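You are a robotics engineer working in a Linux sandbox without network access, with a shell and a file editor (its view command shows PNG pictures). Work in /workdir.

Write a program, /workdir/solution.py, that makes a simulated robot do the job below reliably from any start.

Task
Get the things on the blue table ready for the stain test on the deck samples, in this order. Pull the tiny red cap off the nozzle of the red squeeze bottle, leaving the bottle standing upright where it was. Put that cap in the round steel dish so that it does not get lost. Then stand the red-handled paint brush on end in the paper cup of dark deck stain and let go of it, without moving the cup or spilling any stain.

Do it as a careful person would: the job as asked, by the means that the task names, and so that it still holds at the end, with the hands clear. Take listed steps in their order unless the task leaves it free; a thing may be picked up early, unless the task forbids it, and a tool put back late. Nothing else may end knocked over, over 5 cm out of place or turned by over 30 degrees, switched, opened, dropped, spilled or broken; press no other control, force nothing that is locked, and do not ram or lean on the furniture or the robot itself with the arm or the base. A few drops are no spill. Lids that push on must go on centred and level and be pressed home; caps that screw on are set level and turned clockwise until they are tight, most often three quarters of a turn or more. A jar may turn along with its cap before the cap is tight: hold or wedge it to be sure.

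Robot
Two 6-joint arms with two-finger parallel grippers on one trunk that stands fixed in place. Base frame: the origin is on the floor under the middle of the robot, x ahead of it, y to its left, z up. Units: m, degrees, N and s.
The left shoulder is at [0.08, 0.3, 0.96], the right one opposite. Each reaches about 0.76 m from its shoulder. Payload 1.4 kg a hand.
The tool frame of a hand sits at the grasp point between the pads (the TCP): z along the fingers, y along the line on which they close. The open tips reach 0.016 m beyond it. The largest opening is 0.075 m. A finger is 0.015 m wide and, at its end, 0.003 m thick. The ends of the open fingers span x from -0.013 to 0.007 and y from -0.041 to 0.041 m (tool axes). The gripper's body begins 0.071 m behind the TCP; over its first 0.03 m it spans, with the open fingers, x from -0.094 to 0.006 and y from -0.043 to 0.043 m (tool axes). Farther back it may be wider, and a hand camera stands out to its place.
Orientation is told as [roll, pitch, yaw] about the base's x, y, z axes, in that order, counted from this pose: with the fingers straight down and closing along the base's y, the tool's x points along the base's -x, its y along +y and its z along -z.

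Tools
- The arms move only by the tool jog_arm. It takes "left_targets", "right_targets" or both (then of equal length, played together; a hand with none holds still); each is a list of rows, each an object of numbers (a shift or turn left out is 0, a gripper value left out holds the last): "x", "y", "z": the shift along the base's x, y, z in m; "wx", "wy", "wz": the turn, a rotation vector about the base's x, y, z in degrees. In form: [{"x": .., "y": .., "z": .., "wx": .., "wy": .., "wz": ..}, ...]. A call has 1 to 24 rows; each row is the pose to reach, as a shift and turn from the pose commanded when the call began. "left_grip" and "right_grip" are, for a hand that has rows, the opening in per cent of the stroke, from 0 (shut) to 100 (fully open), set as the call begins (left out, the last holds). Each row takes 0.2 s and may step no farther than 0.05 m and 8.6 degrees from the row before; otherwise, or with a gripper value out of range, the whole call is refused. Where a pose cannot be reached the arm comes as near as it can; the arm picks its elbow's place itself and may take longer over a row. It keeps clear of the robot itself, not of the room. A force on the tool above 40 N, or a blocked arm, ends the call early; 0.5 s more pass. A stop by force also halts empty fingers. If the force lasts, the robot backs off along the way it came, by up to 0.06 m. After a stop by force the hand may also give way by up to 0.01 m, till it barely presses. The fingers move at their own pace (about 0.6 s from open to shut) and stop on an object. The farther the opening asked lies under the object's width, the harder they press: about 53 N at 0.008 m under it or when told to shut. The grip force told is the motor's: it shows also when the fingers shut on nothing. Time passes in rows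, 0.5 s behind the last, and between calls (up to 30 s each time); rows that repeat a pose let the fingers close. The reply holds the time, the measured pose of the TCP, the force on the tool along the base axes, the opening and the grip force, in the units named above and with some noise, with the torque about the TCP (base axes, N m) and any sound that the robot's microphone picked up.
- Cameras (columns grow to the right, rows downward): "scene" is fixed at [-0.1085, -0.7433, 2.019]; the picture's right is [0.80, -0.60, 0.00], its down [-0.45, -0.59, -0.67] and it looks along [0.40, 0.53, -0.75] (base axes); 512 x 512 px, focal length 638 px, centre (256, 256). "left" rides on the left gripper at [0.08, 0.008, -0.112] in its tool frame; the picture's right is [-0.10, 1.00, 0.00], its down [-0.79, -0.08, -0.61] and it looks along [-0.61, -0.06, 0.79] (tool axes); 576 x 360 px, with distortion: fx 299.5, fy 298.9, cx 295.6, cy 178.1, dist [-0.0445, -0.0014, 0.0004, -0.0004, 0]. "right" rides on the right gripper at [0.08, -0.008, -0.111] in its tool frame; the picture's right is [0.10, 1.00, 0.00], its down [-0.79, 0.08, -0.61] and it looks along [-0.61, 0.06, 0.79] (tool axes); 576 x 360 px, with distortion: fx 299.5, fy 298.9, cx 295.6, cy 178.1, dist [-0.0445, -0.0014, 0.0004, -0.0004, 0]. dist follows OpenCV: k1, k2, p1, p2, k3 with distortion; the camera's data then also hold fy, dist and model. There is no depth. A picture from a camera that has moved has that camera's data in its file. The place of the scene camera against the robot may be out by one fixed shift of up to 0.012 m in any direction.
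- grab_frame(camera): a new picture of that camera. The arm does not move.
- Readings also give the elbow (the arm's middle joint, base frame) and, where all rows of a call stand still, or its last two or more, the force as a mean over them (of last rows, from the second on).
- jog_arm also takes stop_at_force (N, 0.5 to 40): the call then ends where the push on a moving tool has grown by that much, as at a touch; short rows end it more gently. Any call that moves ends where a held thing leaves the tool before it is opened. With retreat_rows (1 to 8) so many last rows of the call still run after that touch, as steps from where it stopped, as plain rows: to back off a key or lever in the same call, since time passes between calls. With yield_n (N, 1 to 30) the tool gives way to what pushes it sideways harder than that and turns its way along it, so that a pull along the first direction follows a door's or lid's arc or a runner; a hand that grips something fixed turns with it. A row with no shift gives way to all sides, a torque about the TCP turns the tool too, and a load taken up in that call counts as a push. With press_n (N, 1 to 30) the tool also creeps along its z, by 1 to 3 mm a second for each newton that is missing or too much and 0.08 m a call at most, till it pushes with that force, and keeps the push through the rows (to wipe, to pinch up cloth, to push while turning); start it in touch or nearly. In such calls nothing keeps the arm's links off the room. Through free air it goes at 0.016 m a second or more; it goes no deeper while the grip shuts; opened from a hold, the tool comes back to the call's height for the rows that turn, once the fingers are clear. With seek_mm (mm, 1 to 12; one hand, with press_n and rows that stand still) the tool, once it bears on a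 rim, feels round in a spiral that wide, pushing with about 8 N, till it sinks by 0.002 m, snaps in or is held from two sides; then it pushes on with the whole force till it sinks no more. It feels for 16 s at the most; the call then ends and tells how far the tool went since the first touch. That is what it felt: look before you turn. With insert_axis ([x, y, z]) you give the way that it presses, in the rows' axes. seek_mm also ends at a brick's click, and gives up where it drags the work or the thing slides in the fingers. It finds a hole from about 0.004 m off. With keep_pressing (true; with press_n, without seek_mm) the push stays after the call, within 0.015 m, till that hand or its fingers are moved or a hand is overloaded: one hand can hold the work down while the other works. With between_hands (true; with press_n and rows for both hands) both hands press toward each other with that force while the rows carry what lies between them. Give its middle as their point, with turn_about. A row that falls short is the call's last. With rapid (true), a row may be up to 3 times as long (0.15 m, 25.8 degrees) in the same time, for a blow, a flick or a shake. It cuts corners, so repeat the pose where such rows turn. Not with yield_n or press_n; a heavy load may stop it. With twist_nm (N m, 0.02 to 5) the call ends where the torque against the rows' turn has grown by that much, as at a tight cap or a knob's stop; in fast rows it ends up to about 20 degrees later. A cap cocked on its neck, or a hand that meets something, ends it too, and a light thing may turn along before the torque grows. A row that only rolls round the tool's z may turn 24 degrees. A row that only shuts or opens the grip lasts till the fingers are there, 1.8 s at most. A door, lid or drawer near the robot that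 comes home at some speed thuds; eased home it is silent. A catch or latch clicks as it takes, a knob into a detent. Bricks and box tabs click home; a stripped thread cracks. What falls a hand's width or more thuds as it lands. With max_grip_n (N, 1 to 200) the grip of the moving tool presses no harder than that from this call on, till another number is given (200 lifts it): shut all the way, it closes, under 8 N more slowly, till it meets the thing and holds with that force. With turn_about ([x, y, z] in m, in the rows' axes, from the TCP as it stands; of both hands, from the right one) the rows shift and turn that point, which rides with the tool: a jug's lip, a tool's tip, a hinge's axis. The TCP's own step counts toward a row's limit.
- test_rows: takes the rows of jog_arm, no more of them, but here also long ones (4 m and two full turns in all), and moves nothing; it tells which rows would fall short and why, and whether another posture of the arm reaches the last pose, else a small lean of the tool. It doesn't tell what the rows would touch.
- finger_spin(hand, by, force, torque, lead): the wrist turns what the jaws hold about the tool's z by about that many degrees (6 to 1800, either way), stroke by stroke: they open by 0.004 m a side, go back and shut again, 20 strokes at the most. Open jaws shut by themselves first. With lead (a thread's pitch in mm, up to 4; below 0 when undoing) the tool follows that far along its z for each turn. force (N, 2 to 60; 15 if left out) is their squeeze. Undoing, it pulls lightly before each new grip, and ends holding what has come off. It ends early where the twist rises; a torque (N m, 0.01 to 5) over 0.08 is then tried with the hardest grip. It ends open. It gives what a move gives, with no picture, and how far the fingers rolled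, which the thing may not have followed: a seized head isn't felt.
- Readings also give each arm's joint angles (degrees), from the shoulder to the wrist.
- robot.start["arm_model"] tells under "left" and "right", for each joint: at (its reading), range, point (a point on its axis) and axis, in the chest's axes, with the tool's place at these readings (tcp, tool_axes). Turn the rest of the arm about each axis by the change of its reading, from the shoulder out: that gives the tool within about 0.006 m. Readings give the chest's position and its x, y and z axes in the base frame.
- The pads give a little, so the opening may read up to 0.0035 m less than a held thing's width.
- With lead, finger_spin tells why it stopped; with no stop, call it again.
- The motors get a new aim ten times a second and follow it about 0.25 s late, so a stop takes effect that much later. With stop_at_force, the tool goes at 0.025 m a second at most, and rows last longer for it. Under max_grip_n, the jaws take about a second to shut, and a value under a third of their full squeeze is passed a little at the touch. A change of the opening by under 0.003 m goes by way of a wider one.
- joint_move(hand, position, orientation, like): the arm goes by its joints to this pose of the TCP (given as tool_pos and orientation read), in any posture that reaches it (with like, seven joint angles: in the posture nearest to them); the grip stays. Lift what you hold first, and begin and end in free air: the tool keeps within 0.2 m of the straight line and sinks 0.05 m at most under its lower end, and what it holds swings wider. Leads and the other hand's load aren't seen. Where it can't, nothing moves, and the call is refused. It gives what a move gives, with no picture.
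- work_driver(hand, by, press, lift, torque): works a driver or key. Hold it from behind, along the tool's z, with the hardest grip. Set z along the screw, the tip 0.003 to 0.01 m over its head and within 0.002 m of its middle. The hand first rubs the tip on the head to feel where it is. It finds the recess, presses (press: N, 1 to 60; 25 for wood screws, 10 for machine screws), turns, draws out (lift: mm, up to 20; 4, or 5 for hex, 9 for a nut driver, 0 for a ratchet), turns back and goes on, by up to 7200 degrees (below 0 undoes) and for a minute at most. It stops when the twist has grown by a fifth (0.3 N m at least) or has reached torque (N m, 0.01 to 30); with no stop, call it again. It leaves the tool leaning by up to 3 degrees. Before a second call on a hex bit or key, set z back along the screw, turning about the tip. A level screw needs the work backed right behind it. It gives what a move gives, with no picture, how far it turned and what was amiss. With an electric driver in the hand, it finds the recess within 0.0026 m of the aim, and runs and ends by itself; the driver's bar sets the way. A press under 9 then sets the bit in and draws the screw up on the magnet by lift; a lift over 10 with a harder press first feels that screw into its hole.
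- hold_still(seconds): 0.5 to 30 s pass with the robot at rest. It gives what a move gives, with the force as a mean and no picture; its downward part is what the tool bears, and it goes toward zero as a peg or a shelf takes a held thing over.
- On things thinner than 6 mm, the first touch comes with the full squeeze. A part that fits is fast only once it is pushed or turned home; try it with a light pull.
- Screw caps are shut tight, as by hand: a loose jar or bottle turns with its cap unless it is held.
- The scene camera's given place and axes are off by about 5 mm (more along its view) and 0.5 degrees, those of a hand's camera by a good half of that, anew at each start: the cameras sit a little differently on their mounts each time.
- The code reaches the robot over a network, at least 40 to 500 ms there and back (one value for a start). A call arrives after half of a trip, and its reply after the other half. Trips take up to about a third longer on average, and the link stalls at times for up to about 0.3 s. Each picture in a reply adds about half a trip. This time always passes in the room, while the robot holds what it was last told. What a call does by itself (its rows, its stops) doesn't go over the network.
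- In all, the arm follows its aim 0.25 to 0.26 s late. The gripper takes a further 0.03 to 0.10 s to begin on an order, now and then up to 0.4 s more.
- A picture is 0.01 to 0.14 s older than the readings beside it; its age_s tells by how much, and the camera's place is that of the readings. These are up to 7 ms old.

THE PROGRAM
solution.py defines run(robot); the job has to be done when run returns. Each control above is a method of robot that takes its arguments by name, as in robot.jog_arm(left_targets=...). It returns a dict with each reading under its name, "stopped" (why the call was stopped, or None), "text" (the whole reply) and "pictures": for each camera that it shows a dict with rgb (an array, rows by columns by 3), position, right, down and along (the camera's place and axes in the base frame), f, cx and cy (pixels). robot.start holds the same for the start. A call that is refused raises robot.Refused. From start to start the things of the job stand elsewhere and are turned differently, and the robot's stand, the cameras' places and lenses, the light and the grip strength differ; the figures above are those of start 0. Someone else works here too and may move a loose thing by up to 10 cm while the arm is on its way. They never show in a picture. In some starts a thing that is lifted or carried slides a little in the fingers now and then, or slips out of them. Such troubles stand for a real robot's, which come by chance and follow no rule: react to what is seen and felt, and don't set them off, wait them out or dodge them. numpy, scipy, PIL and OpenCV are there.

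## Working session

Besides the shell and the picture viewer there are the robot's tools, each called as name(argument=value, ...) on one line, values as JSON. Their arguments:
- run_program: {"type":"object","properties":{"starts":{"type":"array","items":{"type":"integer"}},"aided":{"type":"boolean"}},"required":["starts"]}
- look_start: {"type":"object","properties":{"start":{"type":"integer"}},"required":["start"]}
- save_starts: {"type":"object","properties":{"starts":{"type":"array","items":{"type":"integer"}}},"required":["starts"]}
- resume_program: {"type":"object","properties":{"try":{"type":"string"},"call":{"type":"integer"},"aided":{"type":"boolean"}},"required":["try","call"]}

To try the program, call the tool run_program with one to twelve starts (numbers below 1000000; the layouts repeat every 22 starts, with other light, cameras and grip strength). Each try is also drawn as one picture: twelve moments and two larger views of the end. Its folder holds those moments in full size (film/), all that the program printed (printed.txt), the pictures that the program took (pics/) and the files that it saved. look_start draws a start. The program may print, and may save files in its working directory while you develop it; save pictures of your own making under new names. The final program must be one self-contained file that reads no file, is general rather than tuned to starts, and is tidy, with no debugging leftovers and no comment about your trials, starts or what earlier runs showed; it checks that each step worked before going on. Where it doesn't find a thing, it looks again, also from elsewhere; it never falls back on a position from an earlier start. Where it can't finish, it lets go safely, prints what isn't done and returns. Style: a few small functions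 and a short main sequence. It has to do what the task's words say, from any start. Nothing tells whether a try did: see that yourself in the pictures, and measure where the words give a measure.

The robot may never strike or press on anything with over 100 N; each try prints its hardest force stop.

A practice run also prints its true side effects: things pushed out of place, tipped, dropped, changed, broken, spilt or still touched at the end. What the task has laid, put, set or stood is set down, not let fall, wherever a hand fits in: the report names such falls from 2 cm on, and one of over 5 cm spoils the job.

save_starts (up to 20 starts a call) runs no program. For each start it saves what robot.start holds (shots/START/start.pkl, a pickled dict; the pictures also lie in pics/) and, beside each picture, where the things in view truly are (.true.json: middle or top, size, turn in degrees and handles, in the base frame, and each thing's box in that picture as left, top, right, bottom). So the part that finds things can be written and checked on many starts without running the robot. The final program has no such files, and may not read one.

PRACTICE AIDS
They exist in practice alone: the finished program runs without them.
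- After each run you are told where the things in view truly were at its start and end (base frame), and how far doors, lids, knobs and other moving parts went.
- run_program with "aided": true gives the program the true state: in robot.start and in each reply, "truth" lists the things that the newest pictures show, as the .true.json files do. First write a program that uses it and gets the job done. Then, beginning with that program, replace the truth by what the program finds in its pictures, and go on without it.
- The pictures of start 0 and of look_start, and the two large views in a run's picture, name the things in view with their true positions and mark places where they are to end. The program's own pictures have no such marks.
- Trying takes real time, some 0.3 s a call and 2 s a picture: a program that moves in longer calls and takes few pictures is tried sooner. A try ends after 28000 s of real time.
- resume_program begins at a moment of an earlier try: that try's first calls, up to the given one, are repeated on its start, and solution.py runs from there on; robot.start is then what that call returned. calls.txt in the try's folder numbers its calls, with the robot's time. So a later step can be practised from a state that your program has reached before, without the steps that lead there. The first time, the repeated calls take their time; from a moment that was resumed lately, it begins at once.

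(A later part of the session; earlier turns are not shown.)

```bash
cd /workdir; cat src/f_plans.py src/g_steps.py
```

```text
# ---------------------------------------------------------------- planning

TIGHT, ROOM, AMPLE = 0.002, 0.012, 0.035  # clearances: the least, a good one, and all that is of use
NECK, FERRULE = 0.15, 0.075  # where the brush may be gripped, counted from its tip
OPENINGS = {NECK: HALF_OPEN, FERRULE: OPEN}


def most_room(options):
    return max((room for room, _, _ in options), default=-1)


def choose(options, what):
    """The best of (room, cost, plan) options: a good clearance comes first, then the room less the cost."""
    options = [((room > ROOM, min(room, AMPLE) - cost), plan) for room, cost, plan in options if room > TIGHT]
    if not options:
        raise Trouble(f"no way to reach {what}")
    return max(options, key=lambda option: option[0])[1]


def leeway(bench, arm, poses, on_the_way=(), ignore=(), opening=HALF_OPEN):
    """The least room that the arm has in these poses and on its way there; little reach to spare counts too."""
    postures = [arm.ik(T, margin=MARGIN) for T in (*poses, *on_the_way)]
    room = bench.room(arm, postures, ignore, opening)
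    return min(room, *(0.008 + 1.5 * arm.slack(q) for q in postures[:len(poses)])) if room > 0 else room


def standoff(arm, T, distance):
    """The pose that points at T's place from that far, leaning no more than the arm's reach needs."""
    across = turn(arm.bearing(place(T)) * Z) @ Y
    for lean in range(0, 50, 7):
        back = nudge(T, rotation=-lean * DEG * across) @ pose(-distance * Z)
        if arm.ik(back, margin=MARGIN) is not None:
            break
    return back


def cap_approach(bottle, yaw, pitch):
    """Tool poses that close in on the cap from the side; the last has it between the fingertips."""
    at = apply(bottle.pose(), 0.222 * Z) - aim(yaw, pitch) @ [0.001, 0, 0.005]
    stages = [(0.16, 30 * DEG), (0.08, 15 * DEG), (0.03, 0), (0, 0)]
    return [pose(at - back * turn(yaw * Z) @ X, aim(yaw, pitch - dip)) for back, dip in stages]


def low_over(point, R):
    """The tool pose with axes R that has the lowest corner of the fingertips at a point, for a low grip."""
    return pose(point - R @ [0, 0, 0.016] + 0.0065 * abs(R[2, 0]) * Z + 0.007 * R[:, 2] * [1, 1, 0], R)


def plan_low(bench, arm, point, pitches, ignore=()):
    """Options for the tool's axes when the fingertips go down to a point that stays in the camera's sight."""
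    for off, pitch in itertools.product(range(-80, 81, 20), pitches):
        R = aim(arm.bearing(point) + off * DEG, pitch * DEG)
        T = low_over(point, R)
        sight = bench.gaps(np.linspace(place(T @ arm.lens), point, 12), 0, ignore).min()
        room = leeway(bench, arm, [T], [standoff(arm, T, 0.11)], ignore, NARROW)
        yield min(room, sight), 1e-4 * (abs(off) + abs(pitch - 20)), (arm, R)


def plan_dish(bench, arm):
    return plan_low(bench, arm, bench.dish_floor(), (0, 10, 20, 30, 40), [bench.dish])


def plan_cap(bench):
    """Options for the arm, its heading and its pitch when it pulls the cap."""
    for arm in bench.arms:
        to_dish = most_room(plan_dish(bench, arm))
        for off, pitch in itertools.product((0, -15, 15, -30, 30), (80, 90, 100, 110)):
            yaw = arm.bearing(place(bench.bottle.pose())) + off * DEG
            poses = cap_approach(bench.bottle, yaw, pitch * DEG)
            room = leeway(bench, arm, poses, [nudge(poses[-1], 0.05 * Z)], [bench.bottle], opening=None)
            yield min(room, to_dish), 1e-4 * (abs(off) + 3 * abs(pitch - 90)), (arm, yaw, pitch * DEG)


def brush_grasp(brush, tilt, flipped=False, at=NECK):
    """The tool pose that grips the lying brush (pose) at a place along it, the fingers tilted toward the bristles."""
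    yaw = heading(brush[:3, 2])
    R = aim(yaw + np.pi, tilt) if flipped else aim(yaw, -tilt)
    return low_over(apply(brush, at * Z) * [1, 1, 0] + (TABLE + 0.0005) * Z, R)


def upright(cup, yaw, height, lean=0.0):
    """Pose of the brush with its tip that high over the middle of the cup, leaning toward yaw."""
    return pose(apply(cup.pose(), height * Z), turn((yaw + np.pi) * Z) @ turn(-lean * Y))


def plan_dip(bench, arm, held):
    """Options for the heading in which the arm lowers the brush (at held in the tool frame) into the cup."""
    for off in (0, -15, 15, -30, 30):
        yaw = arm.bearing(place(bench.cup.pose())) + off * DEG
        poses = [upright(bench.cup, yaw, *stage) @ inv(held) for stage in ((HOVER, 0), (FLOOR, 0), (FLOOR, LEAN))]
        yield leeway(bench, arm, poses, [nudge(poses[-1], turn(yaw * Z) @ WITHDRAW)]), 1e-4 * abs(off), yaw


def grasp_room(bench, arm, T, opening=HALF_OPEN):
    q = arm.ik(T, margin=MARGIN)
    if q is None:
        return -1
    return leeway(bench, arm, [T], [standoff(arm, T, 0.11), arm.fk(raised(q, 15 * DEG))], opening=opening)


def plan_brush(bench, brush):
    """Options for the arm and the tilt with which it takes the brush (pose) to stand it in the cup."""
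    for arm, tilt in itertools.product(bench.arms, (0, 7, 14, 24, -7, -14)):
        T = brush_grasp(brush, tilt * DEG)
        room = grasp_room(bench, arm, T)
        if room > 0:
            room = min(room, most_room(plan_dip(bench, arm, inv(T) @ brush)))
            yield room, 2e-4 * abs(tilt - 4) + 0.01 * (arm.side == "left"), (arm, tilt * DEG)


def plan_clearing(bench, arm):
    """Options for a pose a little above the tool's, drawn away from whatever stands close to its load."""
    for shift in grid((0.03, 0.015), (0.03, 0.015), (0, 1)):
        T = nudge(arm.tool(), shift + 0.03 * Z)
        yield bench.room(arm, [arm.ik(T, arm.posture(), MARGIN)]), 0.2 * norm(shift), T


def plan_turn(bench):
    """Options for laying the brush down again where it can be taken with its bristles toward the hand's camera."""

    def room_at(brush, arm, tilt, flipped, at):
        return grasp_room(bench, arm, brush_grasp(brush, tilt, flipped, at), OPENINGS[at])

    grasps = itertools.product(bench.arms, np.array([0, -15, 15, -30, 30, -45, 45]) * DEG, (False, True), OPENINGS)
    grasps = [(room_at(bench.brush.pose(), *grasp), grasp) for grasp in grasps]
    for spot, yaw in itertools.product(grid((0, 1), (0.2, 0.05)) + [0.42, -0.22], (-120, -90, 90, 120)):
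        laid = lying(spot, yaw * DEG)
        free = bench.gaps(apply(laid, np.linspace(0, 0.22, 8)[:, None] * Z), 0.04).min()
        if free > ROOM:
            free = min(free, max([min(room, AMPLE) - cost for room, cost, _ in plan_brush(bench, laid)], default=-1))
        for room, grasp in grasps:
            if room > TIGHT and free > ROOM:
                cost = 0.03 * norm(spot - bench.brush.middle()[:2]) + 0.01 * abs(grasp[1]) + 0.3 * (NECK - grasp[3])
                yield min(room, free, room_at(laid, *grasp)), cost, (laid, *grasp)


def plan_aside(bench, arm):
    """Options for the tool's pose when it lays its load on a free spot of the table."""
    for spot, yaw in itertools.product(grid((0.1, 0.1), (0.3, 0.05)) + [0.47, -0.05], range(0, 360, 45)):
        if arm.load is bench.brush:
            T = lying(spot, yaw * DEG) @ inv(arm.load.local())
            points = apply(lying(spot, yaw * DEG), np.linspace(0, 0.22, 8)[:, None] * Z)
        else:
            points = np.array([[*spot, TABLE + 0.003]])
            T = low_over(points[0], aim(yaw * DEG, 20 * DEG))
        room = min(bench.gaps(points, 0.03).min(), grasp_room(bench, arm, T))
        yield room, 0.01 * norm(spot - place(arm.tool())[:2]), T


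def plan_lookout(bench, arm, point):
    """Options for a posture from which the hand's camera sees the point and what is above it, a fresh one first."""
    for off, pitch, distance in itertools.product((0, -20, 20, -40, 40), (30, 42, 55), (0.33, 0.39, 0.46, 0.54)):
        R = aim(arm.bearing(point) + off * DEG, pitch * DEG)
        eye = point - distance * R @ turn(-27 * DEG * Y) @ Z
        q = arm.ik(pose(eye - R @ place(arm.lens), R), margin=MARGIN)
        if q is not None:
            sight = bench.gaps(np.linspace(eye, point, 20), 0.02, [bench.cup, bench.dish]).min()
            used = sum(norm(place(arm.fk(q)) - place(arm.fk(old))) < 0.08 for old in bench.used_lookouts)
            cost = 1e-4 * (abs(off) + abs(pitch - 42)) + 0.05 * (distance - 0.33) + 0.02 * used
            yield min(bench.room(arm, [q]) - 0.02, sight), cost, q


# ---------------------------------------------------------------- the steps

HOVER, FLOOR = 0.14, 0.007  # heights of the brush's tip: clear of the cup's rim, and just over its bottom
GENTLY = 15  # newtons of grip on the cap
LEAN, WITHDRAW = 11 * DEG, np.array([-0.08, 0, 0.03])
# what shows of the brush, and the height and lean that it goes to next
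DIP_STAGES = [(BRUSH, 0.125, 0), (BRUSH, 0.08, 0), (HANDLE, 0.04, 0), (HANDLE, 0.022, LEAN), (HANDLE, FLOOR, LEAN)]


def take_hold(arm, thing, thinnest, thickest):
    """Check that the shut fingers have the thing between them."""
    if not thinnest < arm.width < thickest:
        raise Trouble(f"the fingers missed the {thing.name}")
    thing.put(thing.pose(), arm)
    arm.load = thing


def let_go(arm, width):
    arm.relax()
    thing, arm.load = arm.load, None
    thing.put(thing.pose())
    arm.grip(width)


def lift(arm):
    """Raise the hand, straight up if it reaches."""
    above = nudge(arm.tool(), HOVER * Z)
    if arm.ik(above, arm.posture(), MARGIN) is None:
        arm.follow([raised(arm.posture(), 14 * DEG)], 0.015)
    else:
        arm.move(above)


def set_down(arm, T, width):
    """Lower the load until the tool is at T, and let go of it."""
    arm.move(nudge(T, 0.012 * Z), within=0.004)
    arm.move(T, pace=0.005, within=0.003)
    let_go(arm, width)


def pinch_cap(arm, T):
    """Shut the fingers gently on the cap, clear of the nozzle; its taper tells whether they are low enough."""
    arm.heard = ""
    for drop in (0, 0.003, 0.006):
        if drop:
            arm.grip(NARROW)
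        arm.settle(nudge(T, -drop * Z), 0.0015, urge=0.04)
        arm.grip(0, GENTLY)
        if arm.width > 0.006 or "pop" in arm.heard:
            return


def nozzle_height(bench, arm):
    """How high over the fingertips the hand's camera shows the nozzle's tip, even if the bottle has come along."""
    bottle = Thing("bottle", BOTTLE, bench.bottle.pose())
    bottle.spread = [0.008] * 3 + [0.03, 0.03, 0]
    fit([arm.look()], [bottle], [bottle])
    return (apply(bottle.pose(), NOZZLE_TIP * Z) - place(arm.tool()))[2]


def tug(bench, arm):
    """Pull upward by degrees and see that the bottle stays behind; if it does not, let go."""
    start, parted = arm.tool(), nozzle_height(bench, arm) - 0.003
    try:
        for distance in [0.02] + [0.004] * 16:
            if (place(arm.tool()) - place(start))[2] < 0.006 and not arm.heard.endswith("snap"):
                arm.pull(distance)
    except Trouble:
        if not arm.load:
            raise
    if nozzle_height(bench, arm) > parted:
        arm.relax()
        if nozzle_height(bench, arm) > parted:
            let_go(arm, 0.045)
            raise Trouble("the cap did not come off")
    arm.move(nudge(start, 0.03 * Z), within=0.006)


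def cap_on_nozzle(bench, view):
    points = apply(inv(view.camera()) @ bench.bottle.pose(), grid(*[(0.002, 0.002)] * 3) + 0.221 * Z)
    return lookup(view.maps["red"], view.project(points)[None]).mean() > 0.3


def pull_cap(bench):
    bottle = bench.bottle
    bench.require(bottle, bench.dish)
    if bench.cap.holder:
        return
    arm, yaw, pitch = choose(plan_cap(bench), "the cap")
    arm.grip(0.045)
    bench.travel(arm, arm.ik(cap_approach(bottle, yaw, pitch)[0]))
    view = bench.watch(bottle, arm)[0]
    if bottle.shape is BOTTLE and not cap_on_nozzle(bench, view):
        return bench.travel(arm, PARK)
    for stage, within in ((1, 0.005), (2, 0.004), (3, 0.003)):
        arm.move(cap_approach(bottle, yaw, pitch)[stage], within=within)
        bench.watch(bottle, arm)
    pinch_cap(arm, cap_approach(bottle, yaw, pitch)[3])
    bottle.shape = BOTTLE
    bench.cap.put(bottle.pose() @ pose(NOZZLE_TIP * Z))
    take_hold(arm, bench.cap, 0.004, 0.012)
    tug(bench, arm)
    arm.move(nudge(cap_approach(bottle, yaw, pitch)[2], 0.02 * Z))
    arm.move(cap_approach(bottle, yaw, pitch)[0])
    bench.watch(bottle, arm)


def cap_in_dish(bench, views):
    return any(bench.in_dish(spot) for view in views for spot, _ in red_specks(view, bench.dish_floor()[2]))


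def pick_cap(bench, arm, R):
    """Take the cap from the table, whose height has to be felt before one picture can tell where the cap lies."""

    def target(back):
        return standoff(arm, low_over(place(bench.cap.pose()) - 0.004 * Z, R), back)

    arm.grip(NARROW)
    bench.travel(arm, arm.ik(target(0.11)))
    bench.watch(bench.cap, arm)
    for back in (0.035, 0.01, 0.01, 0.01):
        arm.move(target(back), within=0.002)
        bench.watch(bench.cap, arm)
        arm.feel_table()
        bench.watch(bench.cap, arm)
        if (np.abs(apply(inv(arm.tool()), place(target(0)))) < 0.004).all():
            break
    arm.grip(0, GENTLY)
    take_hold(arm, bench.cap, 0.004, 0.016)
    lift(arm)


def recover_cap(bench, views):
    """Pick the cap up from where the views show it on the table; if they do not, look at the nozzle again."""
    specks = [(spot, bare) for view in views for spot, bare in red_specks(view, TABLE + 0.004)
              if bare > 0.5 and norm(SPOTS[:, :2] - spot[:2], axis=1).min() < 0.05]
    if not specks:
        pull_cap(bench)
        if not bench.cap.holder:
            raise Trouble("the cap was not found")
        return
    spot = max(specks, key=lambda a: sum(bare ** 4 for spot, bare in specks if norm(spot - a[0]) < 0.02))[0]
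    bench.cap.put(pose(spot))
    options = [option for arm in bench.arms for option in plan_low(bench, arm, spot, (0, 15, 28, 37, 44))]
    pick_cap(bench, *choose(options, "the cap"))


def put_cap_in_dish(bench):
    bench.require(bench.dish)
    if not bench.cap.holder:
        views = bench.look_around()
        if cap_in_dish(bench, views):
            return
        recover_cap(bench, views)
    arm, R = choose(plan_dish(bench, bench.cap.holder), "the dish")
    bench.travel(arm, arm.ik(standoff(arm, low_over(bench.dish_floor(), R), 0.11)), 0.025)
    bench.watch(bench.dish, arm)
    set_down(arm, low_over(bench.dish_floor(), R), NARROW)
    arm.move(standoff(arm, arm.tool(), 0.11))
    if not cap_in_dish(bench, bench.watch(bench.dish, arm)):
        raise Trouble("the cap is not seen in the dish")
    bench.travel(arm, PARK)


def pick_brush(bench, arm, tilt, flipped=False, at=NECK):
    """Put the fingers round the brush, looking again as they near it, and lift it."""
    brush = bench.brush

    def target():
        return brush_grasp(brush.pose(), tilt, flipped, at)

    arm.grip(OPENINGS[at])
    bench.travel(arm, arm.ik(standoff(arm, target(), 0.11)))
    bench.watch(brush, arm)
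    arm.move(standoff(arm, target(), 0.035), within=0.005)
    bench.watch(brush, arm)
    arm.move(nudge(target(), 0.008 * Z), within=0.003)
    bench.watch(brush, arm)
    arm.move(target(), pace=0.005, within=0.002)
    arm.grip(0)
    take_hold(arm, brush, 0.014, OPENINGS[at] - 0.02)
    if bench.gaps(apply(brush.pose(), BRUSH.rings.reshape(-1, 3)), 0).min() < PASSING:
        arm.move(choose(plan_clearing(bench, arm), "a place to lift the brush from"), pace=0.008)
    lift(arm)


def lay_down(bench, arm, T):
    bench.travel(arm, arm.ik(standoff(arm, T, 0.11)), 0.025)
    set_down(arm, T, min(arm.width + 0.03, OPEN))
    lift(arm)
    bench.travel(arm, PARK)


def turn_brush(bench, laid, arm, *grasp):
    pick_brush(bench, arm, *grasp)
    lay_down(bench, arm, laid @ inv(bench.brush.local()))
    bench.brush.put(laid)
    bench.require(bench.brush)


def fetch_brush(bench):
    """Pick the brush up for the dip, first laying it down anew if it lies the wrong way for that."""
    bench.require(bench.brush)
    room = most_room(plan_brush(bench, bench.brush.pose()))
    turns = list(plan_turn(bench)) if room < ROOM else []
    if most_room(turns) > room:
        turn_brush(bench, *choose(turns, "the brush"))
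    pick_brush(bench, *choose(plan_brush(bench, bench.brush.pose()), "the brush"))


def dip_brush(bench):
    """Lower the held brush into the cup while the other hand's camera and the scene camera watch both."""
    brush, cup, arm = bench.brush, bench.cup, bench.brush.holder
    watcher = bench.other(arm)
    bench.refresh()
    yaw = choose(plan_dip(bench, arm, brush.local()), "the cup")

    def target(height, lean=0.0):
        return upright(cup, yaw, height, lean) @ inv(brush.local())

    bench.travel(arm, arm.ik(target(HOVER)), 0.025)
    watcher.grip(OPEN)
    lookout = choose(plan_lookout(bench, watcher, apply(cup.pose(), 0.11 * Z)), "a view of the cup")
    bench.used_lookouts.append(lookout)
    bench.travel(watcher, lookout)
    for stage, (shape, height, lean) in enumerate(DIP_STAGES):
        views, brush.shape = bench.watch(cup, watcher, arm_moved=stage == 0) + [arm.look()], shape
        seen, brush.shape = bench.locate(brush, views, arm), BRUSH
        if not seen:
            raise Trouble("the brush is not seen over the cup")
        arm.move(target(height, lean), pace=0.008, within=0.002)
    let_go(arm, OPEN)
    brush.put(None)
    arm.move(nudge(arm.tool(), turn(yaw * Z) @ WITHDRAW))
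    bench.travel(arm, PARK)
    return bench.watch(cup, watcher)


def brush_in_cup(bench, view):
    """Whether the view shows the handle rising from the cup."""
    leans = [upright(bench.cup, yaw * DEG, FLOOR, lean * DEG) for yaw in range(0, 360, 15) for lean in (4, 14, 19, 24)]
    poses = [T @ pose(R=turn(spin * DEG * Z)) for T in leans for spin in (0, 60, 120)]
    return search(view, HANDLE, poses, grid((0.012, 0.004), (0.012, 0.004), (0, 1)))[0] > 0.6


def stand_brush(bench):
    brush = bench.brush
    if brush.holder and most_room(plan_dip(bench, brush.holder, brush.local())) <= TIGHT:
        put_loads_aside(bench)
    if not brush.holder:
        bench.require(bench.cup)
        if brush.T is None and brush_in_cup(bench, bench.scene.look()):
            return
        fetch_brush(bench)
    if not any(brush_in_cup(bench, view) for view in dip_brush(bench)):
        raise Trouble("the brush is not seen standing in the cup")


def stand_clear(bench):
    """Lift the hands away from the things, and park those that hold nothing."""
    for arm in bench.arms:
        if not arm.load and arm.width < 0.04:
            arm.grip(0.045)
        if bench.room(arm, [arm.posture()]) < 0.03:
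            lift(arm)
    for arm in bench.arms:
        if not arm.load and norm(arm.posture() - PARK) > 0.2:
            bench.travel(arm, PARK)


def put_loads_aside(bench):
    for arm in bench.arms:
        if arm.load:
            lay_down(bench, arm, choose(plan_aside(bench, arm), "a free spot"))


def achieve(bench, step, name, tries):
    """Take a step, standing clear and starting it afresh after any trouble. Returns whether it worked."""
    for tried in range(tries):
        try:
            if tried:
                stand_clear(bench)
            step(bench)
            return True
        except (Trouble, bench.robot.Refused) as trouble:
            print(f"Could not yet {name}: {trouble}.")
    return False


def run(robot):
    bench = Bench(robot)
    steps = [(Bench.survey, "look over the table"), (pull_cap, "pull the cap off the bottle"),
             (put_cap_in_dish, "put the cap in the dish"), (stand_brush, "stand the brush in the cup")]
    while steps and achieve(bench, *steps[0], tries=10):
        steps.pop(0)
    achieve(bench, stand_clear, "clear the hands", tries=2)
    achieve(bench, put_loads_aside, "lay down what is held", tries=2)
    print("Not done: " + ", ".join(name for _, name in steps) + "." if steps else "All done.")
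```

```bash
cd /workdir; md5sum solution.py; cat dev/build.sh; echo ----; cat dev/hook_dip.py; echo ----; cat dev/hook_views.py; echo ----; cat dev/tdip.py; echo ----; cat dev/tviews.py; echo ---; cat dev/ed.py
```

```text
381322549e50ebc0e1d2b0fb8159d69b  solution.py
cd /workdir; cat src/*.py > solution.py; [ "$1" = final ] || cat dev/debug.py >> solution.py; python3 -m py_compile solution.py; wc -l solution.py
----

def _run(robot):
    bench = Bench(robot)
    bench.survey()
    print(achieve(bench, stand_brush, "stand", 4))
----

_D = dict(stages=[])
_watch = Bench.watch
def _grab(robot, camera):
    r = robot.grab_frame(camera=camera); p = dict(r["pictures"][camera]); p["png"] = cv2.imencode(".png", np.asarray(p.pop("rgb")))[1]
    t = r.get("truth") or []
    for x in t["things"] if isinstance(t, dict) else t: _D.setdefault("true", {})[x["name"]] = x
    return p
def _lookouts(b, w):
    point, out = apply(b.cup.pose(), .11 * Z), {}
    for off, pitch, distance in itertools.product((-20, 0, 20), (30, 42, 55), (0.54, 0.46, 0.39, 0.33)):
        R = aim(w.bearing(point) + off * DEG, pitch * DEG); eye = point - distance * R @ turn(-27 * DEG * Y) @ Z
        q = w.ik(pose(eye - R @ place(w.lens), R), margin=MARGIN)
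        if q is not None and min(b.room(w, [q]) - .02, b.gaps(np.linspace(eye, point, 20), 0.02, [b.cup, b.dish]).min()) > ROOM: out[off, pitch] = distance, q
    return out
def watch(b, thing, w, arm_moved=True):
    if thing is b.cup and b.brush.holder:
        if arm_moved:
            _D.update(stages=[], looks=_lookouts(b, w), bench=dict(scene=b.scene.error.copy(), arms=[(a.error.copy(), a.mount.error.copy(), a.width, a.angles.copy()) for a in b.arms], cup=b.cup.pose(), brush=b.brush.local(), side=b.brush.holder.side))
        home, pics = w.posture(), {}
        for key, (d, q) in _D["looks"].items():
            try: b.travel(w, q); pics[key] = _grab(b.robot, w.side)
            except Trouble: pass
        b.travel(w, home); rest = [_grab(b.robot, "scene"), _grab(b.robot, b.brush.holder.side)]
        br = _D["true"]["paint brush"]; c, h = np.array(br["centre"]), np.array(br["handles"][0])
        _D["stages"].append(dict(pics=pics, rest=rest, tip=c - .111 * unit(h - c), cup=np.r_[_D["true"]["stain cup"]["top"][:2], TABLE]))
        arm_moved = True
    return _watch(b, thing, w, arm_moved)
Bench.watch = watch
def _run(robot):
    bench = Bench(robot)
    bench.survey()
    print(achieve(bench, stand_brush, "stand", 4))
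    _D["start"] = {k: robot.start[k] for k in robot.start}
    pickle.dump(_D, open("views.pkl", "wb"))
----
# tdip.py 'runs/083_*' [patch.py]: replay the dip's fits against the logged truth
import multiprocessing as mp,copy
exec(open('/workdir/dev/load.py').read()); exec(open('/workdir/dev/replay.py').read())
np.set_printoptions(precision=1)
def true_of(R,name,key):
    for n,k,r in R.log[R.n::-1]:
        t=r.get('truth') or []; t=t['things'] if isinstance(t,dict) else t
        for x in t:
            if x['name'].startswith(name): return x
def record(d):
    """the state at each of the dip's first looks, and the views of all its stages"""
    R=Replay(d); out=dict(stages=[]); _look=Arm.look; _sl=SceneCamera.look; _watch=Bench.watch
    def watch(b,thing,arm,arm_moved=True):
        if thing is b.cup and b.brush.holder:
            if arm_moved: out['stages']=[]; out['bench']=snap(b)
            n=R.n
            while R.log[n+1][0]!='grab_frame': n+=1
            pics=[dict(p,rgb=None) for i in (1,2,3) for p in R.log[n+i][2]['pictures'].values()]
            keep=R.n; R.n=n+3; br=true_of(R,'paint b',0); cup=true_of(R,'stain cup',0); R.n=keep
            c,h=np.array(br['centre']),np.array(br['handles'][0]); ax=unit(h-c)
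            out['stages'].append(dict(pics=pics,tip=c-.111*ax,ax=ax,cup=np.r_[cup['top'][:2],TABLE]))
        return _watch(b,thing,arm,arm_moved)
    def snap(b):
        return dict(scene=b.scene.error.copy(),arms=[(a.error.copy(),a.mount.error.copy(),a.width,a.angles.copy()) for a in b.arms],cup=b.cup.pose(),brush=b.brush.local(),side=b.brush.holder.side)
    Bench.watch=watch; b=Bench(R); R.arms=b.arms; globals()['print']=lambda *a:0
    try: b.survey(); achieve(b,stand_brush,'',4)
    except Replay.End as e: pass
    del globals()['print']; Bench.watch=_watch
    out['start']={k:v for k,v in R.start.items()}; pickle.dump(out,open(d+'/dip.pkl','wb'))
def evaluate(d):
    if not os.path.exists(d+'/dip.pkl'): record(d)
    D=pickle.load(open(d+'/dip.pkl','rb')); S=D['bench']
    class Rb:
        start=D['start']; q=[]
        def grab_frame(s,camera): p=s.q.pop(0); return dict(pictures={camera:dict(p,rgb=cv2.imread(p['file'])[:,:,::-1])})
    R=Rb(); b=Bench(R); b.scene.error=S['scene']
    for a,(e,m,w,q) in zip(b.arms,S['arms']): a.error,a.mount.error,a.width,a.angles,a.spread=e,m,w,q,[0.4*DEG]*6
    arm=b.arms[S['side']=='right']; w=b.other(arm); b.cup.put(S['cup']); b.brush.put(arm.tool()@S['brush'],arm); arm.load=b.brush; rows=[]
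    for i,(st,(shape,_,_)) in enumerate(zip(D['stages'],DIP_STAGES)):
        R.q=list(st['pics']); ok=measure(b,arm,w,i,shape)
        T=b.brush.pose(); ax=np.array([np.cross(unit(T[:3,1]*[1,1,0]),Z),unit(T[:3,1]*[1,1,0]),Z])
        rows.append(np.r_[ax@(place(T)-place(b.cup.pose())-(st['tip']-st['cup'])),ax@(st['tip']-st['cup']),ok/1000]*1000)
    az=[heading(np.array(p['along']))/DEG for p in D['stages'][0]['pics'][:2]]
    return d,np.array(rows),az
def measure(bench,arm,watcher,stage,shape):
    brush,cup=bench.brush,bench.cup
    views, brush.shape = bench.watch(cup, watcher, arm_moved=stage == 0) + [arm.look()], shape
    seen, brush.shape = bench.locate(brush, views, arm), BRUSH
    return seen
if __name__=='__main__':
    ds=sorted(sum((glob.glob(g) for g in sys.argv[1].split(',')),[]))
    with mp.Pool(2) as P: P.map(record,[d for d in ds if not os.path.exists(d+'/dip.pkl')],1)
    for f in sys.argv[2:]: exec(open(f).read())
    with mp.Pool(2) as P: Rs=P.map(evaluate,ds,1)
    for d,r,az in Rs: print(d[5:],'az %4.0f %4.0f'%tuple(az),'err lat',r[:,1],'fore',r[:,0],'z',r[-1:,2],'| true lat',r[:,4],'' if r[:,6].all() else 'UNSEEN')
    E=np.array([r[:,:3] for d,r,az in Rs if len(r)==5]); print('rms lat',np.sqrt((E[...,1]**2).mean(0)),'max',abs(E[...,1]).max(0),'fore',np.sqrt((E[...,0]**2).mean(0)),'z',np.sqrt((E[...,2]**2).mean(0)))
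----
import multiprocessing as mp
exec(open('/workdir/dev/load.py').read())
np.set_printoptions(precision=1)
def measure(bench,arm,watcher,stage,shape):
    brush,cup=bench.brush,bench.cup
    views, brush.shape = bench.watch(cup, watcher) + [arm.look()], shape
    seen, brush.shape = bench.locate(brush, views, arm), BRUSH
    return seen
def evaluate(job):
    d,key=job; D=pickle.load(open(d+'/views.pkl','rb')); S=D['bench']
    class Rb:
        start=D['start']; q=[]
        def grab_frame(s,camera): p=s.q.pop(0); return dict(pictures={camera:dict(p,rgb=cv2.imdecode(p['png'],1))})
    R=Rb(); b=Bench(R); b.scene.error=S['scene']
    for a,(e,m,w,q) in zip(b.arms,S['arms']): a.error,a.mount.error,a.width,a.angles,a.spread=e,m,w,q,[0.4*DEG]*6
    arm=b.arms[S['side']=='right']; w=b.other(arm); b.cup.put(S['cup']); b.brush.put(arm.tool()@S['brush'],arm); arm.load=b.brush; rows=[]
    for i,(st,(shape,_,_)) in enumerate(zip(D['stages'],DIP_STAGES)):
        if key not in st['pics']: rows.append([np.nan]*4); continue
        R.q=[st['pics'][key]]+st['rest']; w.angles=D['looks'][key][1]-w.error
        try: ok=measure(b,arm,w,i,shape)
        except Trouble: ok=0
        T=b.brush.pose(); ax=np.array([np.cross(unit(T[:3,1]*[1,1,0]),Z),unit(T[:3,1]*[1,1,0]),Z])
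        rows.append(np.r_[ax@(place(T)-place(b.cup.pose())-(st['tip']-st['cup'])),ok/1000]*1000)
    az=[heading(np.array(p['along']))/DEG for p in (D['stages'][0]['pics'][key],D['stages'][0]['rest'][0])]
    return d,key,D['looks'][key][0],np.array(rows),az
if __name__=='__main__':
    for f in sys.argv[2:]: exec(open(f).read())
    jobs=[(d,k) for d in sorted(glob.glob(sys.argv[1])) for k in pickle.load(open(d+'/views.pkl','rb'))['stages'][0]['pics']]
    with mp.Pool(2) as P: Rs=P.map(evaluate,jobs,1)
    if len(sys.argv)==2:
        for d,k,dist,r,az in Rs: print(d[-3:],k,dist,'az %4.0f %4.0f'%tuple(az),'lat',r[:,1],'fore',r[:,0],'z',r[-1:,2],'' if r[:,3].all() else 'UNSEEN %s'%r[:,3])
    for k in sorted({r[1] for r in Rs}):
        E=np.array([r[3] for r in Rs if r[1]==k]); print(k,len(E),'rms lat',np.sqrt(np.nanmean(E[...,1]**2,0)),'max',np.nanmax(abs(E[...,1]),0),'fore %.1f'%np.sqrt(np.nanmean(E[...,0]**2)),'z %.1f sd %.1f'%(np.nanmean(E[...,2]),np.nanstd(E[...,2])),'unseen',(E[...,3]==0).sum())
    E=np.array([r[3] for r in Rs]); print('all',np.sqrt(np.nanmean(E[...,1]**2,0)))
---
def sub(f,*pairs):
    p='/workdir/src/'+f if not f.startswith('dev') else '/workdir/'+f
    s=open(p).read()
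    for a,b in zip(pairs[::2],pairs[1::2]):
        assert a in s,(f,a)
        s=s.replace(a,b)
    open(p,'w').write(s)
def between(f,a,b,new):
    p='/workdir/src/'+f; s=open(p).read(); i=s.index(a); j=s.index(b,i) if b else len(s)
    open(p,'w').write(s[:i]+new+s[j:])
```

```bash
cd /workdir; cat dev/cuptrack.py; echo ----; cat dev/tlook.py; echo ----; cat dev/tsim2.py; ls dev; ls runs/081_start186 runs/084_start186; cat runs/081_start186/printed.txt
```

```text
exec(open('/workdir/dev/load.py').read())
class Rb:
    def __init__(s,k): s.start=start(k)
d=sys.argv[1]; k=int(d.split('start')[1]); b=Bench(Rb(k%22)); tr=truth(k)
for t in b.things: t.put(tr.get(t.name))
fs=sorted(glob.glob(d+'/pics/*_scene.png')); v=View(pic(fs[1]),b.scene); fit([v],[b.bottle,b.dish,b.cup],[b.scene],24); print(place(tr['cup']))
for f in fs[8:]:
    v=View(pic(f),b.scene); b.cup.put(tr['cup']); s=fit([v],[b.cup],[b.cup]); print(f[-13:],s.round(2),(b.cup.error[:2]*1000).round(1))
----
exec(open('/workdir/dev/load.py').read())
class Rb:
    def __init__(s,k): s.start=start(k)
for k in range(22):
    if k==9: continue
    b=Bench(Rb(k)); tr=truth(k)
    for t in b.things: t.put(tr.get(t.name,standing((.63,-.225))))
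    for a in b.arms: a.angles=PARK.copy()
    w,arm=b.arms; held=inv(brush_grasp(b.brush.pose(),7*DEG))@b.brush.pose(); yaw=choose(plan_dip(b,arm,held),'')
    arm.angles=arm.ik(upright(b.cup,yaw,HOVER)@inv(held)); arm.width=.024; b.brush.put(arm.tool()@held,arm); arm.load=b.brush
    point=apply(b.cup.pose(),.11*Z); opts=[]
    for off,pitch,distance in itertools.product(range(-60,61,10),(30,42,55),(0.33,0.39,0.46,0.54)):
        R=aim(w.bearing(point)+off*DEG,pitch*DEG); eye=point-distance*R@turn(-27*DEG*Y)@Z
        q=w.ik(pose(eye-R@place(w.lens),R),margin=MARGIN)
        if q is not None:
            sight=b.gaps(np.linspace(eye,point,20),0.02,[b.cup,b.dish]).min()
            if min(b.room(w,[q])-.02,sight)>ROOM: opts.append((off,distance,pitch))
    print(k,'dip yaw %.0f bearing %.0f'%(yaw/DEG,w.bearing(point)/DEG),{o:min(d for oo,d,p in opts if oo==o) for o in sorted({o for o,_,_ in opts})})
----
# kinematic mock of the whole job: tsim.py SRC N_RANDOM
import sys,glob,multiprocessing as mp
src=sys.argv[1]
exec(open('/workdir/dev/load.py').read().replace('/workdir/src',src))
class Rb:
    class Refused(Exception): pass
    def __init__(s,k): s.start=start(k)
def over(a,q):
    p,x=a.joints(a.frames(q)); return (p[4]-p[0])@np.cross(x[1],Z)
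def one(job):
    k,seed=job; rng=np.random.default_rng(seed*100+k); st=dict(over=1,high=0,room=1,rows=0,cap=0,across=1,lift=1)
    b=Bench(Rb(k)); tr=truth(k)
    for t in b.things: t.put(tr.get(t.name,standing((.6,-.3))))
    for a in b.arms: a.angles=PARK.copy()
    def follow(s,postures,pace=.04):
        for u,v in zip([s.posture()]+postures,postures):
            way=np.linspace(u,v,8); st['rows']+=norm(place(s.fk(u))-place(s.fk(v)))
            st['over']=min(st['over'],*(over(s,q) for q in way))
            if s.load: n='high' if s.load is b.brush else 'cap'; st[n]=max(st[n],*(place(s.fk(q))[2] for q in way))
            if sys._getframe(1).f_code.co_name=='travel': st['room']=min(st['room'],b.room(s,way))
        who=sys._getframe(1).f_code.co_name; who2=sys._getframe(2).f_code.co_name
        if who=='travel': st['across']=min(st['across'],b.room(s,np.linspace(postures[0],postures[1],30)))
        if s.load is b.brush and 'lift' in (who,who2):
            for q in np.linspace(s.posture(),postures[-1],10): st['lift']=min(st['lift'],b.gaps(apply(s.fk(q)@s.load.local(),BRUSH.rings.reshape(-1,3)),0).min()+1e-6)
        s.angles=postures[-1]-s.error
    def grip(s,w,f=0): s.width=w or (0.007 if f else 0.024)
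    Arm.follow,Arm.grip,Arm.relax,Arm.calibrate,Arm.look=follow,grip,lambda s:0,lambda s:0,lambda s,**k:None
    SceneCamera.look=lambda s:None
    moved=[seed>0]
    def watch(s,thing,arm,**k):
        if thing is b.brush and moved[0]:
            watch.n=getattr(watch,'n',0)+1
            if watch.n==1+seed%2:
                moved[0]=False
                for _ in range(300):
                    ang=rng.uniform(0,7); T=nudge(thing.pose(),rng.uniform(.03,.1)*np.array([np.cos(ang),np.sin(ang),0]),rng.normal(0,.1)*Z,thing.middle())
                    pts=apply(T,np.linspace(0,.22,9)[:,None]*Z)
                    g=b.gaps(apply(T,BRUSH.rings.reshape(-1,3)),0).min()
                    if 0<g<(0.015 if _<200 else 1) and pts[:,0].min()>.31: break
                thing.put(T); raise Trouble('moved')
        return [None,None]
    Bench.watch,Bench.refresh,Bench.locate=watch,lambda s:[],lambda *a:True
    g=globals(); g['nozzle_height']=lambda b,a:-place(a.tool())[2]; g['cap_in_dish']=lambda *a:True; g['brush_in_cup']=lambda *a:True
    msgs=[]; g['print']=lambda m:msgs.append(m)
    b.look_around()
    ok=all(achieve(b,s,'',3) for s in ((stand_brush,) if seed else (pull_cap,put_cap_in_dish,stand_brush))) and achieve(b,stand_clear,'',1)
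    del g['print']
    return k,seed,ok,{a:round(float(v),3) for a,v in st.items()},[m for m in msgs if 'moved' not in m]
jobs=[(k,s) for s in range(int(sys.argv[2])+1) for k in range(22) if k!=9]
with mp.Pool() as P: R=P.map(one,jobs,1)
for r in R:
    if not r[2] or r[4] or r[3]['over']<.06 or r[3]['across']<.02 or r[3]['lift']<.012: print(r)
for n in R[0][3]: print(n,np.percentile([r[3][n] for r in R if r[3][n]],[0,10,50,90,100]))
print(sum(r[2] for r in R),len(R))
band.py
build.sh
cam.py
check.py
cuptrack.py
debug.py
dip.py
dishes.json
e1.py
e10.py
e11.py
e2.py
e3.py
e4.py
e5.py
e6.py
e7.py
e8.py
e9.py
ed.py
exp_lib.py
hook_dip.py
hook_drop.py
hook_drop2.py
hook_ferrule.py
hook_pinch.py
hook_resume_brush.py
hook_resume_cap.py
hook_views.py
kin.py
lead.py
load.py
ls.py
m0.jpg
m1.jpg
m2.jpg
m3.jpg
m4.jpg
mk.sh
picks.py
play.py
probe_pull.py
replay.py
s.jpg
s.png
shares.py
sheet.py
steps.py
sum.py
t1.py
t10.py
t11.py
t12.py
t13.py
t14.py
t15.py
t16.py
t177.py
t186.py
t2.py
t3.py
t4.py
t5.py
t6.py
t7.py
t8.py
t9.py
tdip.py
tlook.py
tlow.py
tmove.py
tplan.py
treach.py
tsim.py
tsim2.py
tviews.py
runs/081_start186:
calls.txt
film
film.png
pics
printed.txt
solution.py

runs/084_start186:
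calls.txt
film
film.png
log.pkl
pics
printed.txt
solution.py
trace.txt
views.pkl
All done.
```

```bash
cd /workdir; time python3 dev/tviews.py 'runs/084_*' 2>&1 | tail -80; python3 dev/tlook.py
```

```text
146 (-20, 55) 0.54 az  -80  136 lat [ 0.6  2.   0.7 -0.1  0. ] fore [-0.9 -0.4 -0.  -0.  -1.3] z [5.5] 
146 (0, 55) 0.46 az  -61  136 lat [ 0.8  1.8  0.4 -0.6 -0.6] fore [-1.7  0.5  1.5  1.6  0.8] z [4.] 
146 (20, 55) 0.54 az  -41  136 lat [0.6 2.2 1.  0.2 0.4] fore [-2.6 -2.  -2.5 -4.1 -2.6] z [8.3] 
154 (-20, 55) 0.39 az  -65  127 lat [2.5 2.8 0.  3.  1.2] fore [-2.9 -3.4 -2.7 -0.4 -0.1] z [2.7] 
154 (0, 42) 0.54 az  -46  127 lat [ 1.5  2.2 -1.3  1.5  0.2] fore [-2.4 -3.2 -2.7 -0.7 -0.8] z [3.1] 
154 (0, 55) 0.33 az  -45  127 lat [0.6 1.7 1.9 4.  0.6] fore [-2.3 -3.4 -4.9 -3.  -2.1] z [5.6] 
154 (20, 55) 0.39 az  -25  127 lat [ 1.   1.8 -1.9  1.1  0.8] fore [-1.8 -2.8 -2.1 -0.4 -0.4] z [3.4] 
161 (-20, 55) 0.33 az  -73  125 lat [ 1.1 -1.1 -1.  -1.8 -3.6] fore [-2.8 -0.5 -0.7 -0.3  3.9] z [5.] 
161 (0, 42) 0.54 az  -54  125 lat [ 0.8 -2.4 -1.7 -2.1 -3.8] fore [-2.4  0.5 -0.3  0.5  5.6] z [5.6] 
161 (0, 55) 0.33 az  -53  125 lat [-0.4 -4.1 -2.6 -2.6 -4.5] fore [-1.9  2.   0.7  1.6  6.5] z [4.] 
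161 (20, 55) 0.39 az  -34  125 lat [-0.5 -2.6 -2.4 -2.2 -2.3] fore [-0.9  2.1  0.2  1.9  6.4] z [5.8] 
165 (-20, 55) 0.39 az  -62 -161 lat [0.7 2.1 0.2 0.4 2.5] fore [-1.2 12.5  2.3  4.   1. ] z [3.7] UNSEEN [0. 0. 1. 1. 1.]
165 (0, 55) 0.39 az  -43 -161 lat [ 0.7  2.1  0.  -0.7  3. ] fore [-1.2 12.5  1.8  1.7  0.9] z [5.5] UNSEEN [0. 0. 1. 1. 1.]
165 (20, 55) 0.46 az  -22 -161 lat [ 1.3 -0.1  0.8  0.   3.3] fore [ 0.  -1.2  2.   2.6  1.5] z [4.] 
169 (-20, 55) 0.33 az  -67  123 lat [ 1.8 -1.7  0.2 -0.7  1.5] fore [-3.  -1.4 -2.   0.6 -0.5] z [3.8] 
169 (0, 42) 0.46 az  -47  123 lat [-0.9 -2.7 -2.  -1.4  0.3] fore [-1.4 -0.7 -1.1  0.4 -0.2] z [3.2] 
169 (0, 55) 0.33 az  -47  123 lat [-2.9 -6.6 -6.6 -7.3 -0.7] fore [-0.8  1.3  2.4  6.   0.3] z [3.] 
169 (20, 55) 0.33 az  -27  123 lat [-1.  -2.8 -2.1 -1.8  nan] fore [-0.7 -0.2 -1.3  0.5  nan] z [nan] 
170 (-20, 55) 0.33 az  -78  176 lat [ 0.3  0.6 -0.9 -0.1 -1. ] fore [-1.5 -2.8 -1.8 -1.7 -0.1] z [3.6] 
170 (0, 42) 0.46 az  -59  176 lat [ 0.4  0.5 -1.   0.1 -0.6] fore [-1.2 -2.7 -0.4 -0.5  0.5] z [3.8] 
170 (0, 55) 0.33 az  -58  176 lat [ 0.7  0.8 -0.8 -0.  -1. ] fore [-0.4 -2.   0.6  0.2  1.3] z [2.7] 
170 (20, 55) 0.33 az  -38  176 lat [ 0.4  0.5 -0.8  0.1 -0.9] fore [-1.3 -2.1  0.3  0.3  1.2] z [3.5] 
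171 (-20, 55) 0.33 az  -67  136 lat [ 0.3  0.9  2.3 -0.2 -0.8] fore [ 0.6 -0.9 -4.   1.1  1.3] z [3.6] 
171 (0, 42) 0.46 az  -48  136 lat [ 1.1 -0.6 -1.3 -1.6 -2.8] fore [-0.2  0.5 -1.2  1.7  2.1] z [4.5] 
171 (0, 55) 0.33 az  -47  136 lat [-0.4 -1.4 -1.5 -2.  -3.4] fore [ 1.3  1.5 -0.4  2.5  3.2] z [4.] 
171 (20, 55) 0.33 az  -28  136 lat [-0.6 -1.7 -2.5 -2.2  nan] fore [2.3 2.  0.2 3.  nan] z [nan] 
184 (-20, 55) 0.39 az  -76  122 lat [-0.7  0.8  0.3  1.  -2.8] fore [-1.6 -1.9 -3.5 -4.3  0.2] z [2.4] 
184 (0, 55) 0.33 az  -57  122 lat [-2.1 -0.2 -0.8  1.9 -2.1] fore [-1.1 -1.7 -2.8 -4.4 -0.5] z [2.6] 
184 (20, 55) 0.46 az  -36  122 lat [-2.  -0.2 -1.5  0.  -2. ] fore [-0.4 -1.3 -2.5 -4.4  0.4] z [2.] 
186 (-20, 55) 0.33 az  -65  121 lat [-7.8 -5.2 -7.2 -6.1 -6.8] fore [ 1.4  1.2 -0.6  1.4  2.1] z [2.9] 
186 (0, 42) 0.39 az  -47  121 lat [-8.7 -4.  -7.3 -6.7 -4.8] fore [3.5 1.8 1.5 2.7 2. ] z [3.6] 
186 (0, 55) 0.33 az  -46  121 lat [-11.7  -6.   -8.6  -8.1  -4.9] fore [5.2 2.3 1.9 4.4 2.9] z [2.6] 
186 (20, 55) 0.33 az  -27  121 lat [-6.7 -2.6 -4.4 -2.8 -1.8] fore [ 4.6  1.1 -2.6 -0.6  1. ] z [5.6] 
187 (-20, 55) 0.39 az  -62   91 lat [ 0.2 -0.8 -0.8 -0.8  2.7] fore [-5.3  7.2  2.3  0.8  3. ] z [4.9] UNSEEN [0. 0. 1. 1. 1.]
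187 (0, 55) 0.39 az  -43   91 lat [-1.3  0.6 -3.1 -0.7  2.8] fore [-0.1  0.8  0.4  0.7  1.8] z [9.] 
187 (20, 55) 0.46 az  -22   91 lat [-1.8  0.8 -1.8 -0.3  2.2] fore [-0.4  0.7  2.3  1.2  3. ] z [3.8] 
188 (-20, 55) 0.46 az  -66   42 lat [ 1.5 -1.8 -1.  -1.6 -1.7] fore [0.7 0.6 3.  2.4 0.4] z [2.9] 
188 (0, 55) 0.46 az  -47   42 lat [ 1.2 -2.  -0.4 -0.7 -1. ] fore [-0.5 -0.6  2.4  2.6  0.6] z [3.1] 
188 (20, 55) 0.54 az  -27   42 lat [ 1.3 -2.  -0.  -1.6 -3. ] fore [ -0.2  -0.7   1.5 -14.9 -36.4] z [0.7] UNSEEN [1. 1. 1. 0. 0.]
189 (-20, 55) 0.33 az  -75 -117 lat [-3.2 -1.7 -4.2 -2.  -0.8] fore [ 0.5 -0.6 -1.7 -0.9 -0.4] z [3.4] 
189 (0, 42) 0.39 az  -56 -117 lat [-2.7 -1.9 -3.7 -0.6 -0.3] fore [ 0.6 -0.4 -0.8 -0.1 -0.2] z [3.4] 
189 (0, 55) 0.33 az  -55 -117 lat [-2.2 -1.6 -2.4 -0.2 -0.5] fore [ 1.2 -0.3 -0.5  0.1  0. ] z [2.7] 
189 (20, 55) 0.33 az  -36 -117 lat [-1.8 -0.4 -2.3  0.4  0.4] fore [ 1.1  0.2 -2.6 -1.8 -0. ] z [4.2] 
(-20, 55) 12 rms lat [2.7 2.2 2.6 2.2 2.7] max [7.8 5.2 7.2 6.1 6.8] fore 2.7 z 4.5 sd 3.6 unseen 4
(0, 42) 7 rms lat [3.6 2.3 3.3 2.8 2.6] max [8.7 4.  7.3 6.7 4.8] fore 1.8 z 4.0 sd 0.7 unseen 0
(0, 55) 12 rms lat [3.7 3.1 3.5 3.5 2.6] max [11.7  6.6  8.6  8.1  4.9] fore 2.8 z 3.7 sd 4.1 unseen 2
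(20, 55) 12 rms lat [2.3 1.8 2.1 1.4 2. ] max [6.7 2.8 4.4 2.8 3.3] fore 5.5 z 4.5 sd 3.2 unseen 2
all [3.  2.4 2.9 2.6 2.5]
0 dip yaw 6 bearing -43 {-30: 0.46, -20: 0.39, -10: 0.33, 0: 0.33, 10: 0.33, 20: 0.39}
1 dip yaw 10 bearing -48 {-30: 0.33, -20: 0.33, -10: 0.33, 0: 0.33, 10: 0.33, 20: 0.33, 30: 0.39}
2 dip yaw 10 bearing -40 {-30: 0.39, -20: 0.33, -10: 0.33, 0: 0.33, 10: 0.33, 20: 0.33, 30: 0.54}
3 dip yaw 18 bearing -42 {-40: 0.33, -30: 0.33, -20: 0.33, -10: 0.33, 0: 0.33, 10: 0.33, 20: 0.33, 30: 0.33}
4 dip yaw 10 bearing -39 {-30: 0.46, -20: 0.33, -10: 0.33, 0: 0.33, 10: 0.33, 20: 0.39}
5 dip yaw -14 bearing -57 {-20: 0.46, -10: 0.39, 0: 0.39, 10: 0.39, 20: 0.46}
6 dip yaw -6 bearing -52 {-30: 0.54, -20: 0.39, -10: 0.39, 0: 0.39, 10: 0.39, 20: 0.46}
7 dip yaw 0 bearing -50 {-30: 0.46, -20: 0.33, -10: 0.33, 0: 0.33, 10: 0.33, 20: 0.39, 30: 0.54}
8 dip yaw -4 bearing -52 {-30: 0.46, -20: 0.39, -10: 0.33, 0: 0.33, 10: 0.39, 20: 0.39}
10 dip yaw 11 bearing -44 {-30: 0.33, -20: 0.33, -10: 0.33, 0: 0.33, 10: 0.33, 20: 0.33, 30: 0.39}
11 dip yaw 5 bearing -40 {-30: 0.54, -20: 0.46, -10: 0.39, 0: 0.39, 10: 0.39, 20: 0.46}
12 dip yaw -2 bearing -45 {-20: 0.46, -10: 0.46, 0: 0.46, 10: 0.46, 20: 0.54}
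13 dip yaw 4 bearing -52 {-30: 0.33, -20: 0.33, -10: 0.33, 0: 0.33, 10: 0.33, 20: 0.33, 30: 0.39}
14 dip yaw -14 bearing -54 {-20: 0.54, -10: 0.46, 0: 0.46, 10: 0.46, 20: 0.54}
15 dip yaw 7 bearing -43 {-30: 0.39, -20: 0.33, -10: 0.33, 0: 0.33, 10: 0.33, 20: 0.33, 30: 0.54}
16 dip yaw -1 bearing -55 {-30: 0.46, -20: 0.33, -10: 0.33, 0: 0.33, 10: 0.33, 20: 0.33, 30: 0.46}
17 dip yaw 8 bearing -44 {-30: 0.39, -20: 0.33, -10: 0.33, 0: 0.33, 10: 0.33, 20: 0.33, 30: 0.46}
18 dip yaw 6 bearing -43 {-30: 0.46, -20: 0.39, -10: 0.33, 0: 0.33, 10: 0.33, 20: 0.39}
19 dip yaw 12 bearing -38 {-30: 0.39, -20: 0.33, -10: 0.33, 0: 0.33, 10: 0.33, 20: 0.33, 30: 0.54}
20 dip yaw 13 bearing -45 {-40: 0.33, -30: 0.33, -20: 0.33, -10: 0.33, 0: 0.33, 10: 0.33, 20: 0.33, 30: 0.33}
21 dip yaw 27 bearing -38 {-40: 0.33, -30: 0.33, -20: 0.33, -10: 0.33, 0: 0.33, 10: 0.33, 20: 0.33, 30: 0.33, 40: 0.39}
real	0m49.720s
user	1m35.892s
sys	0m1.137s
```

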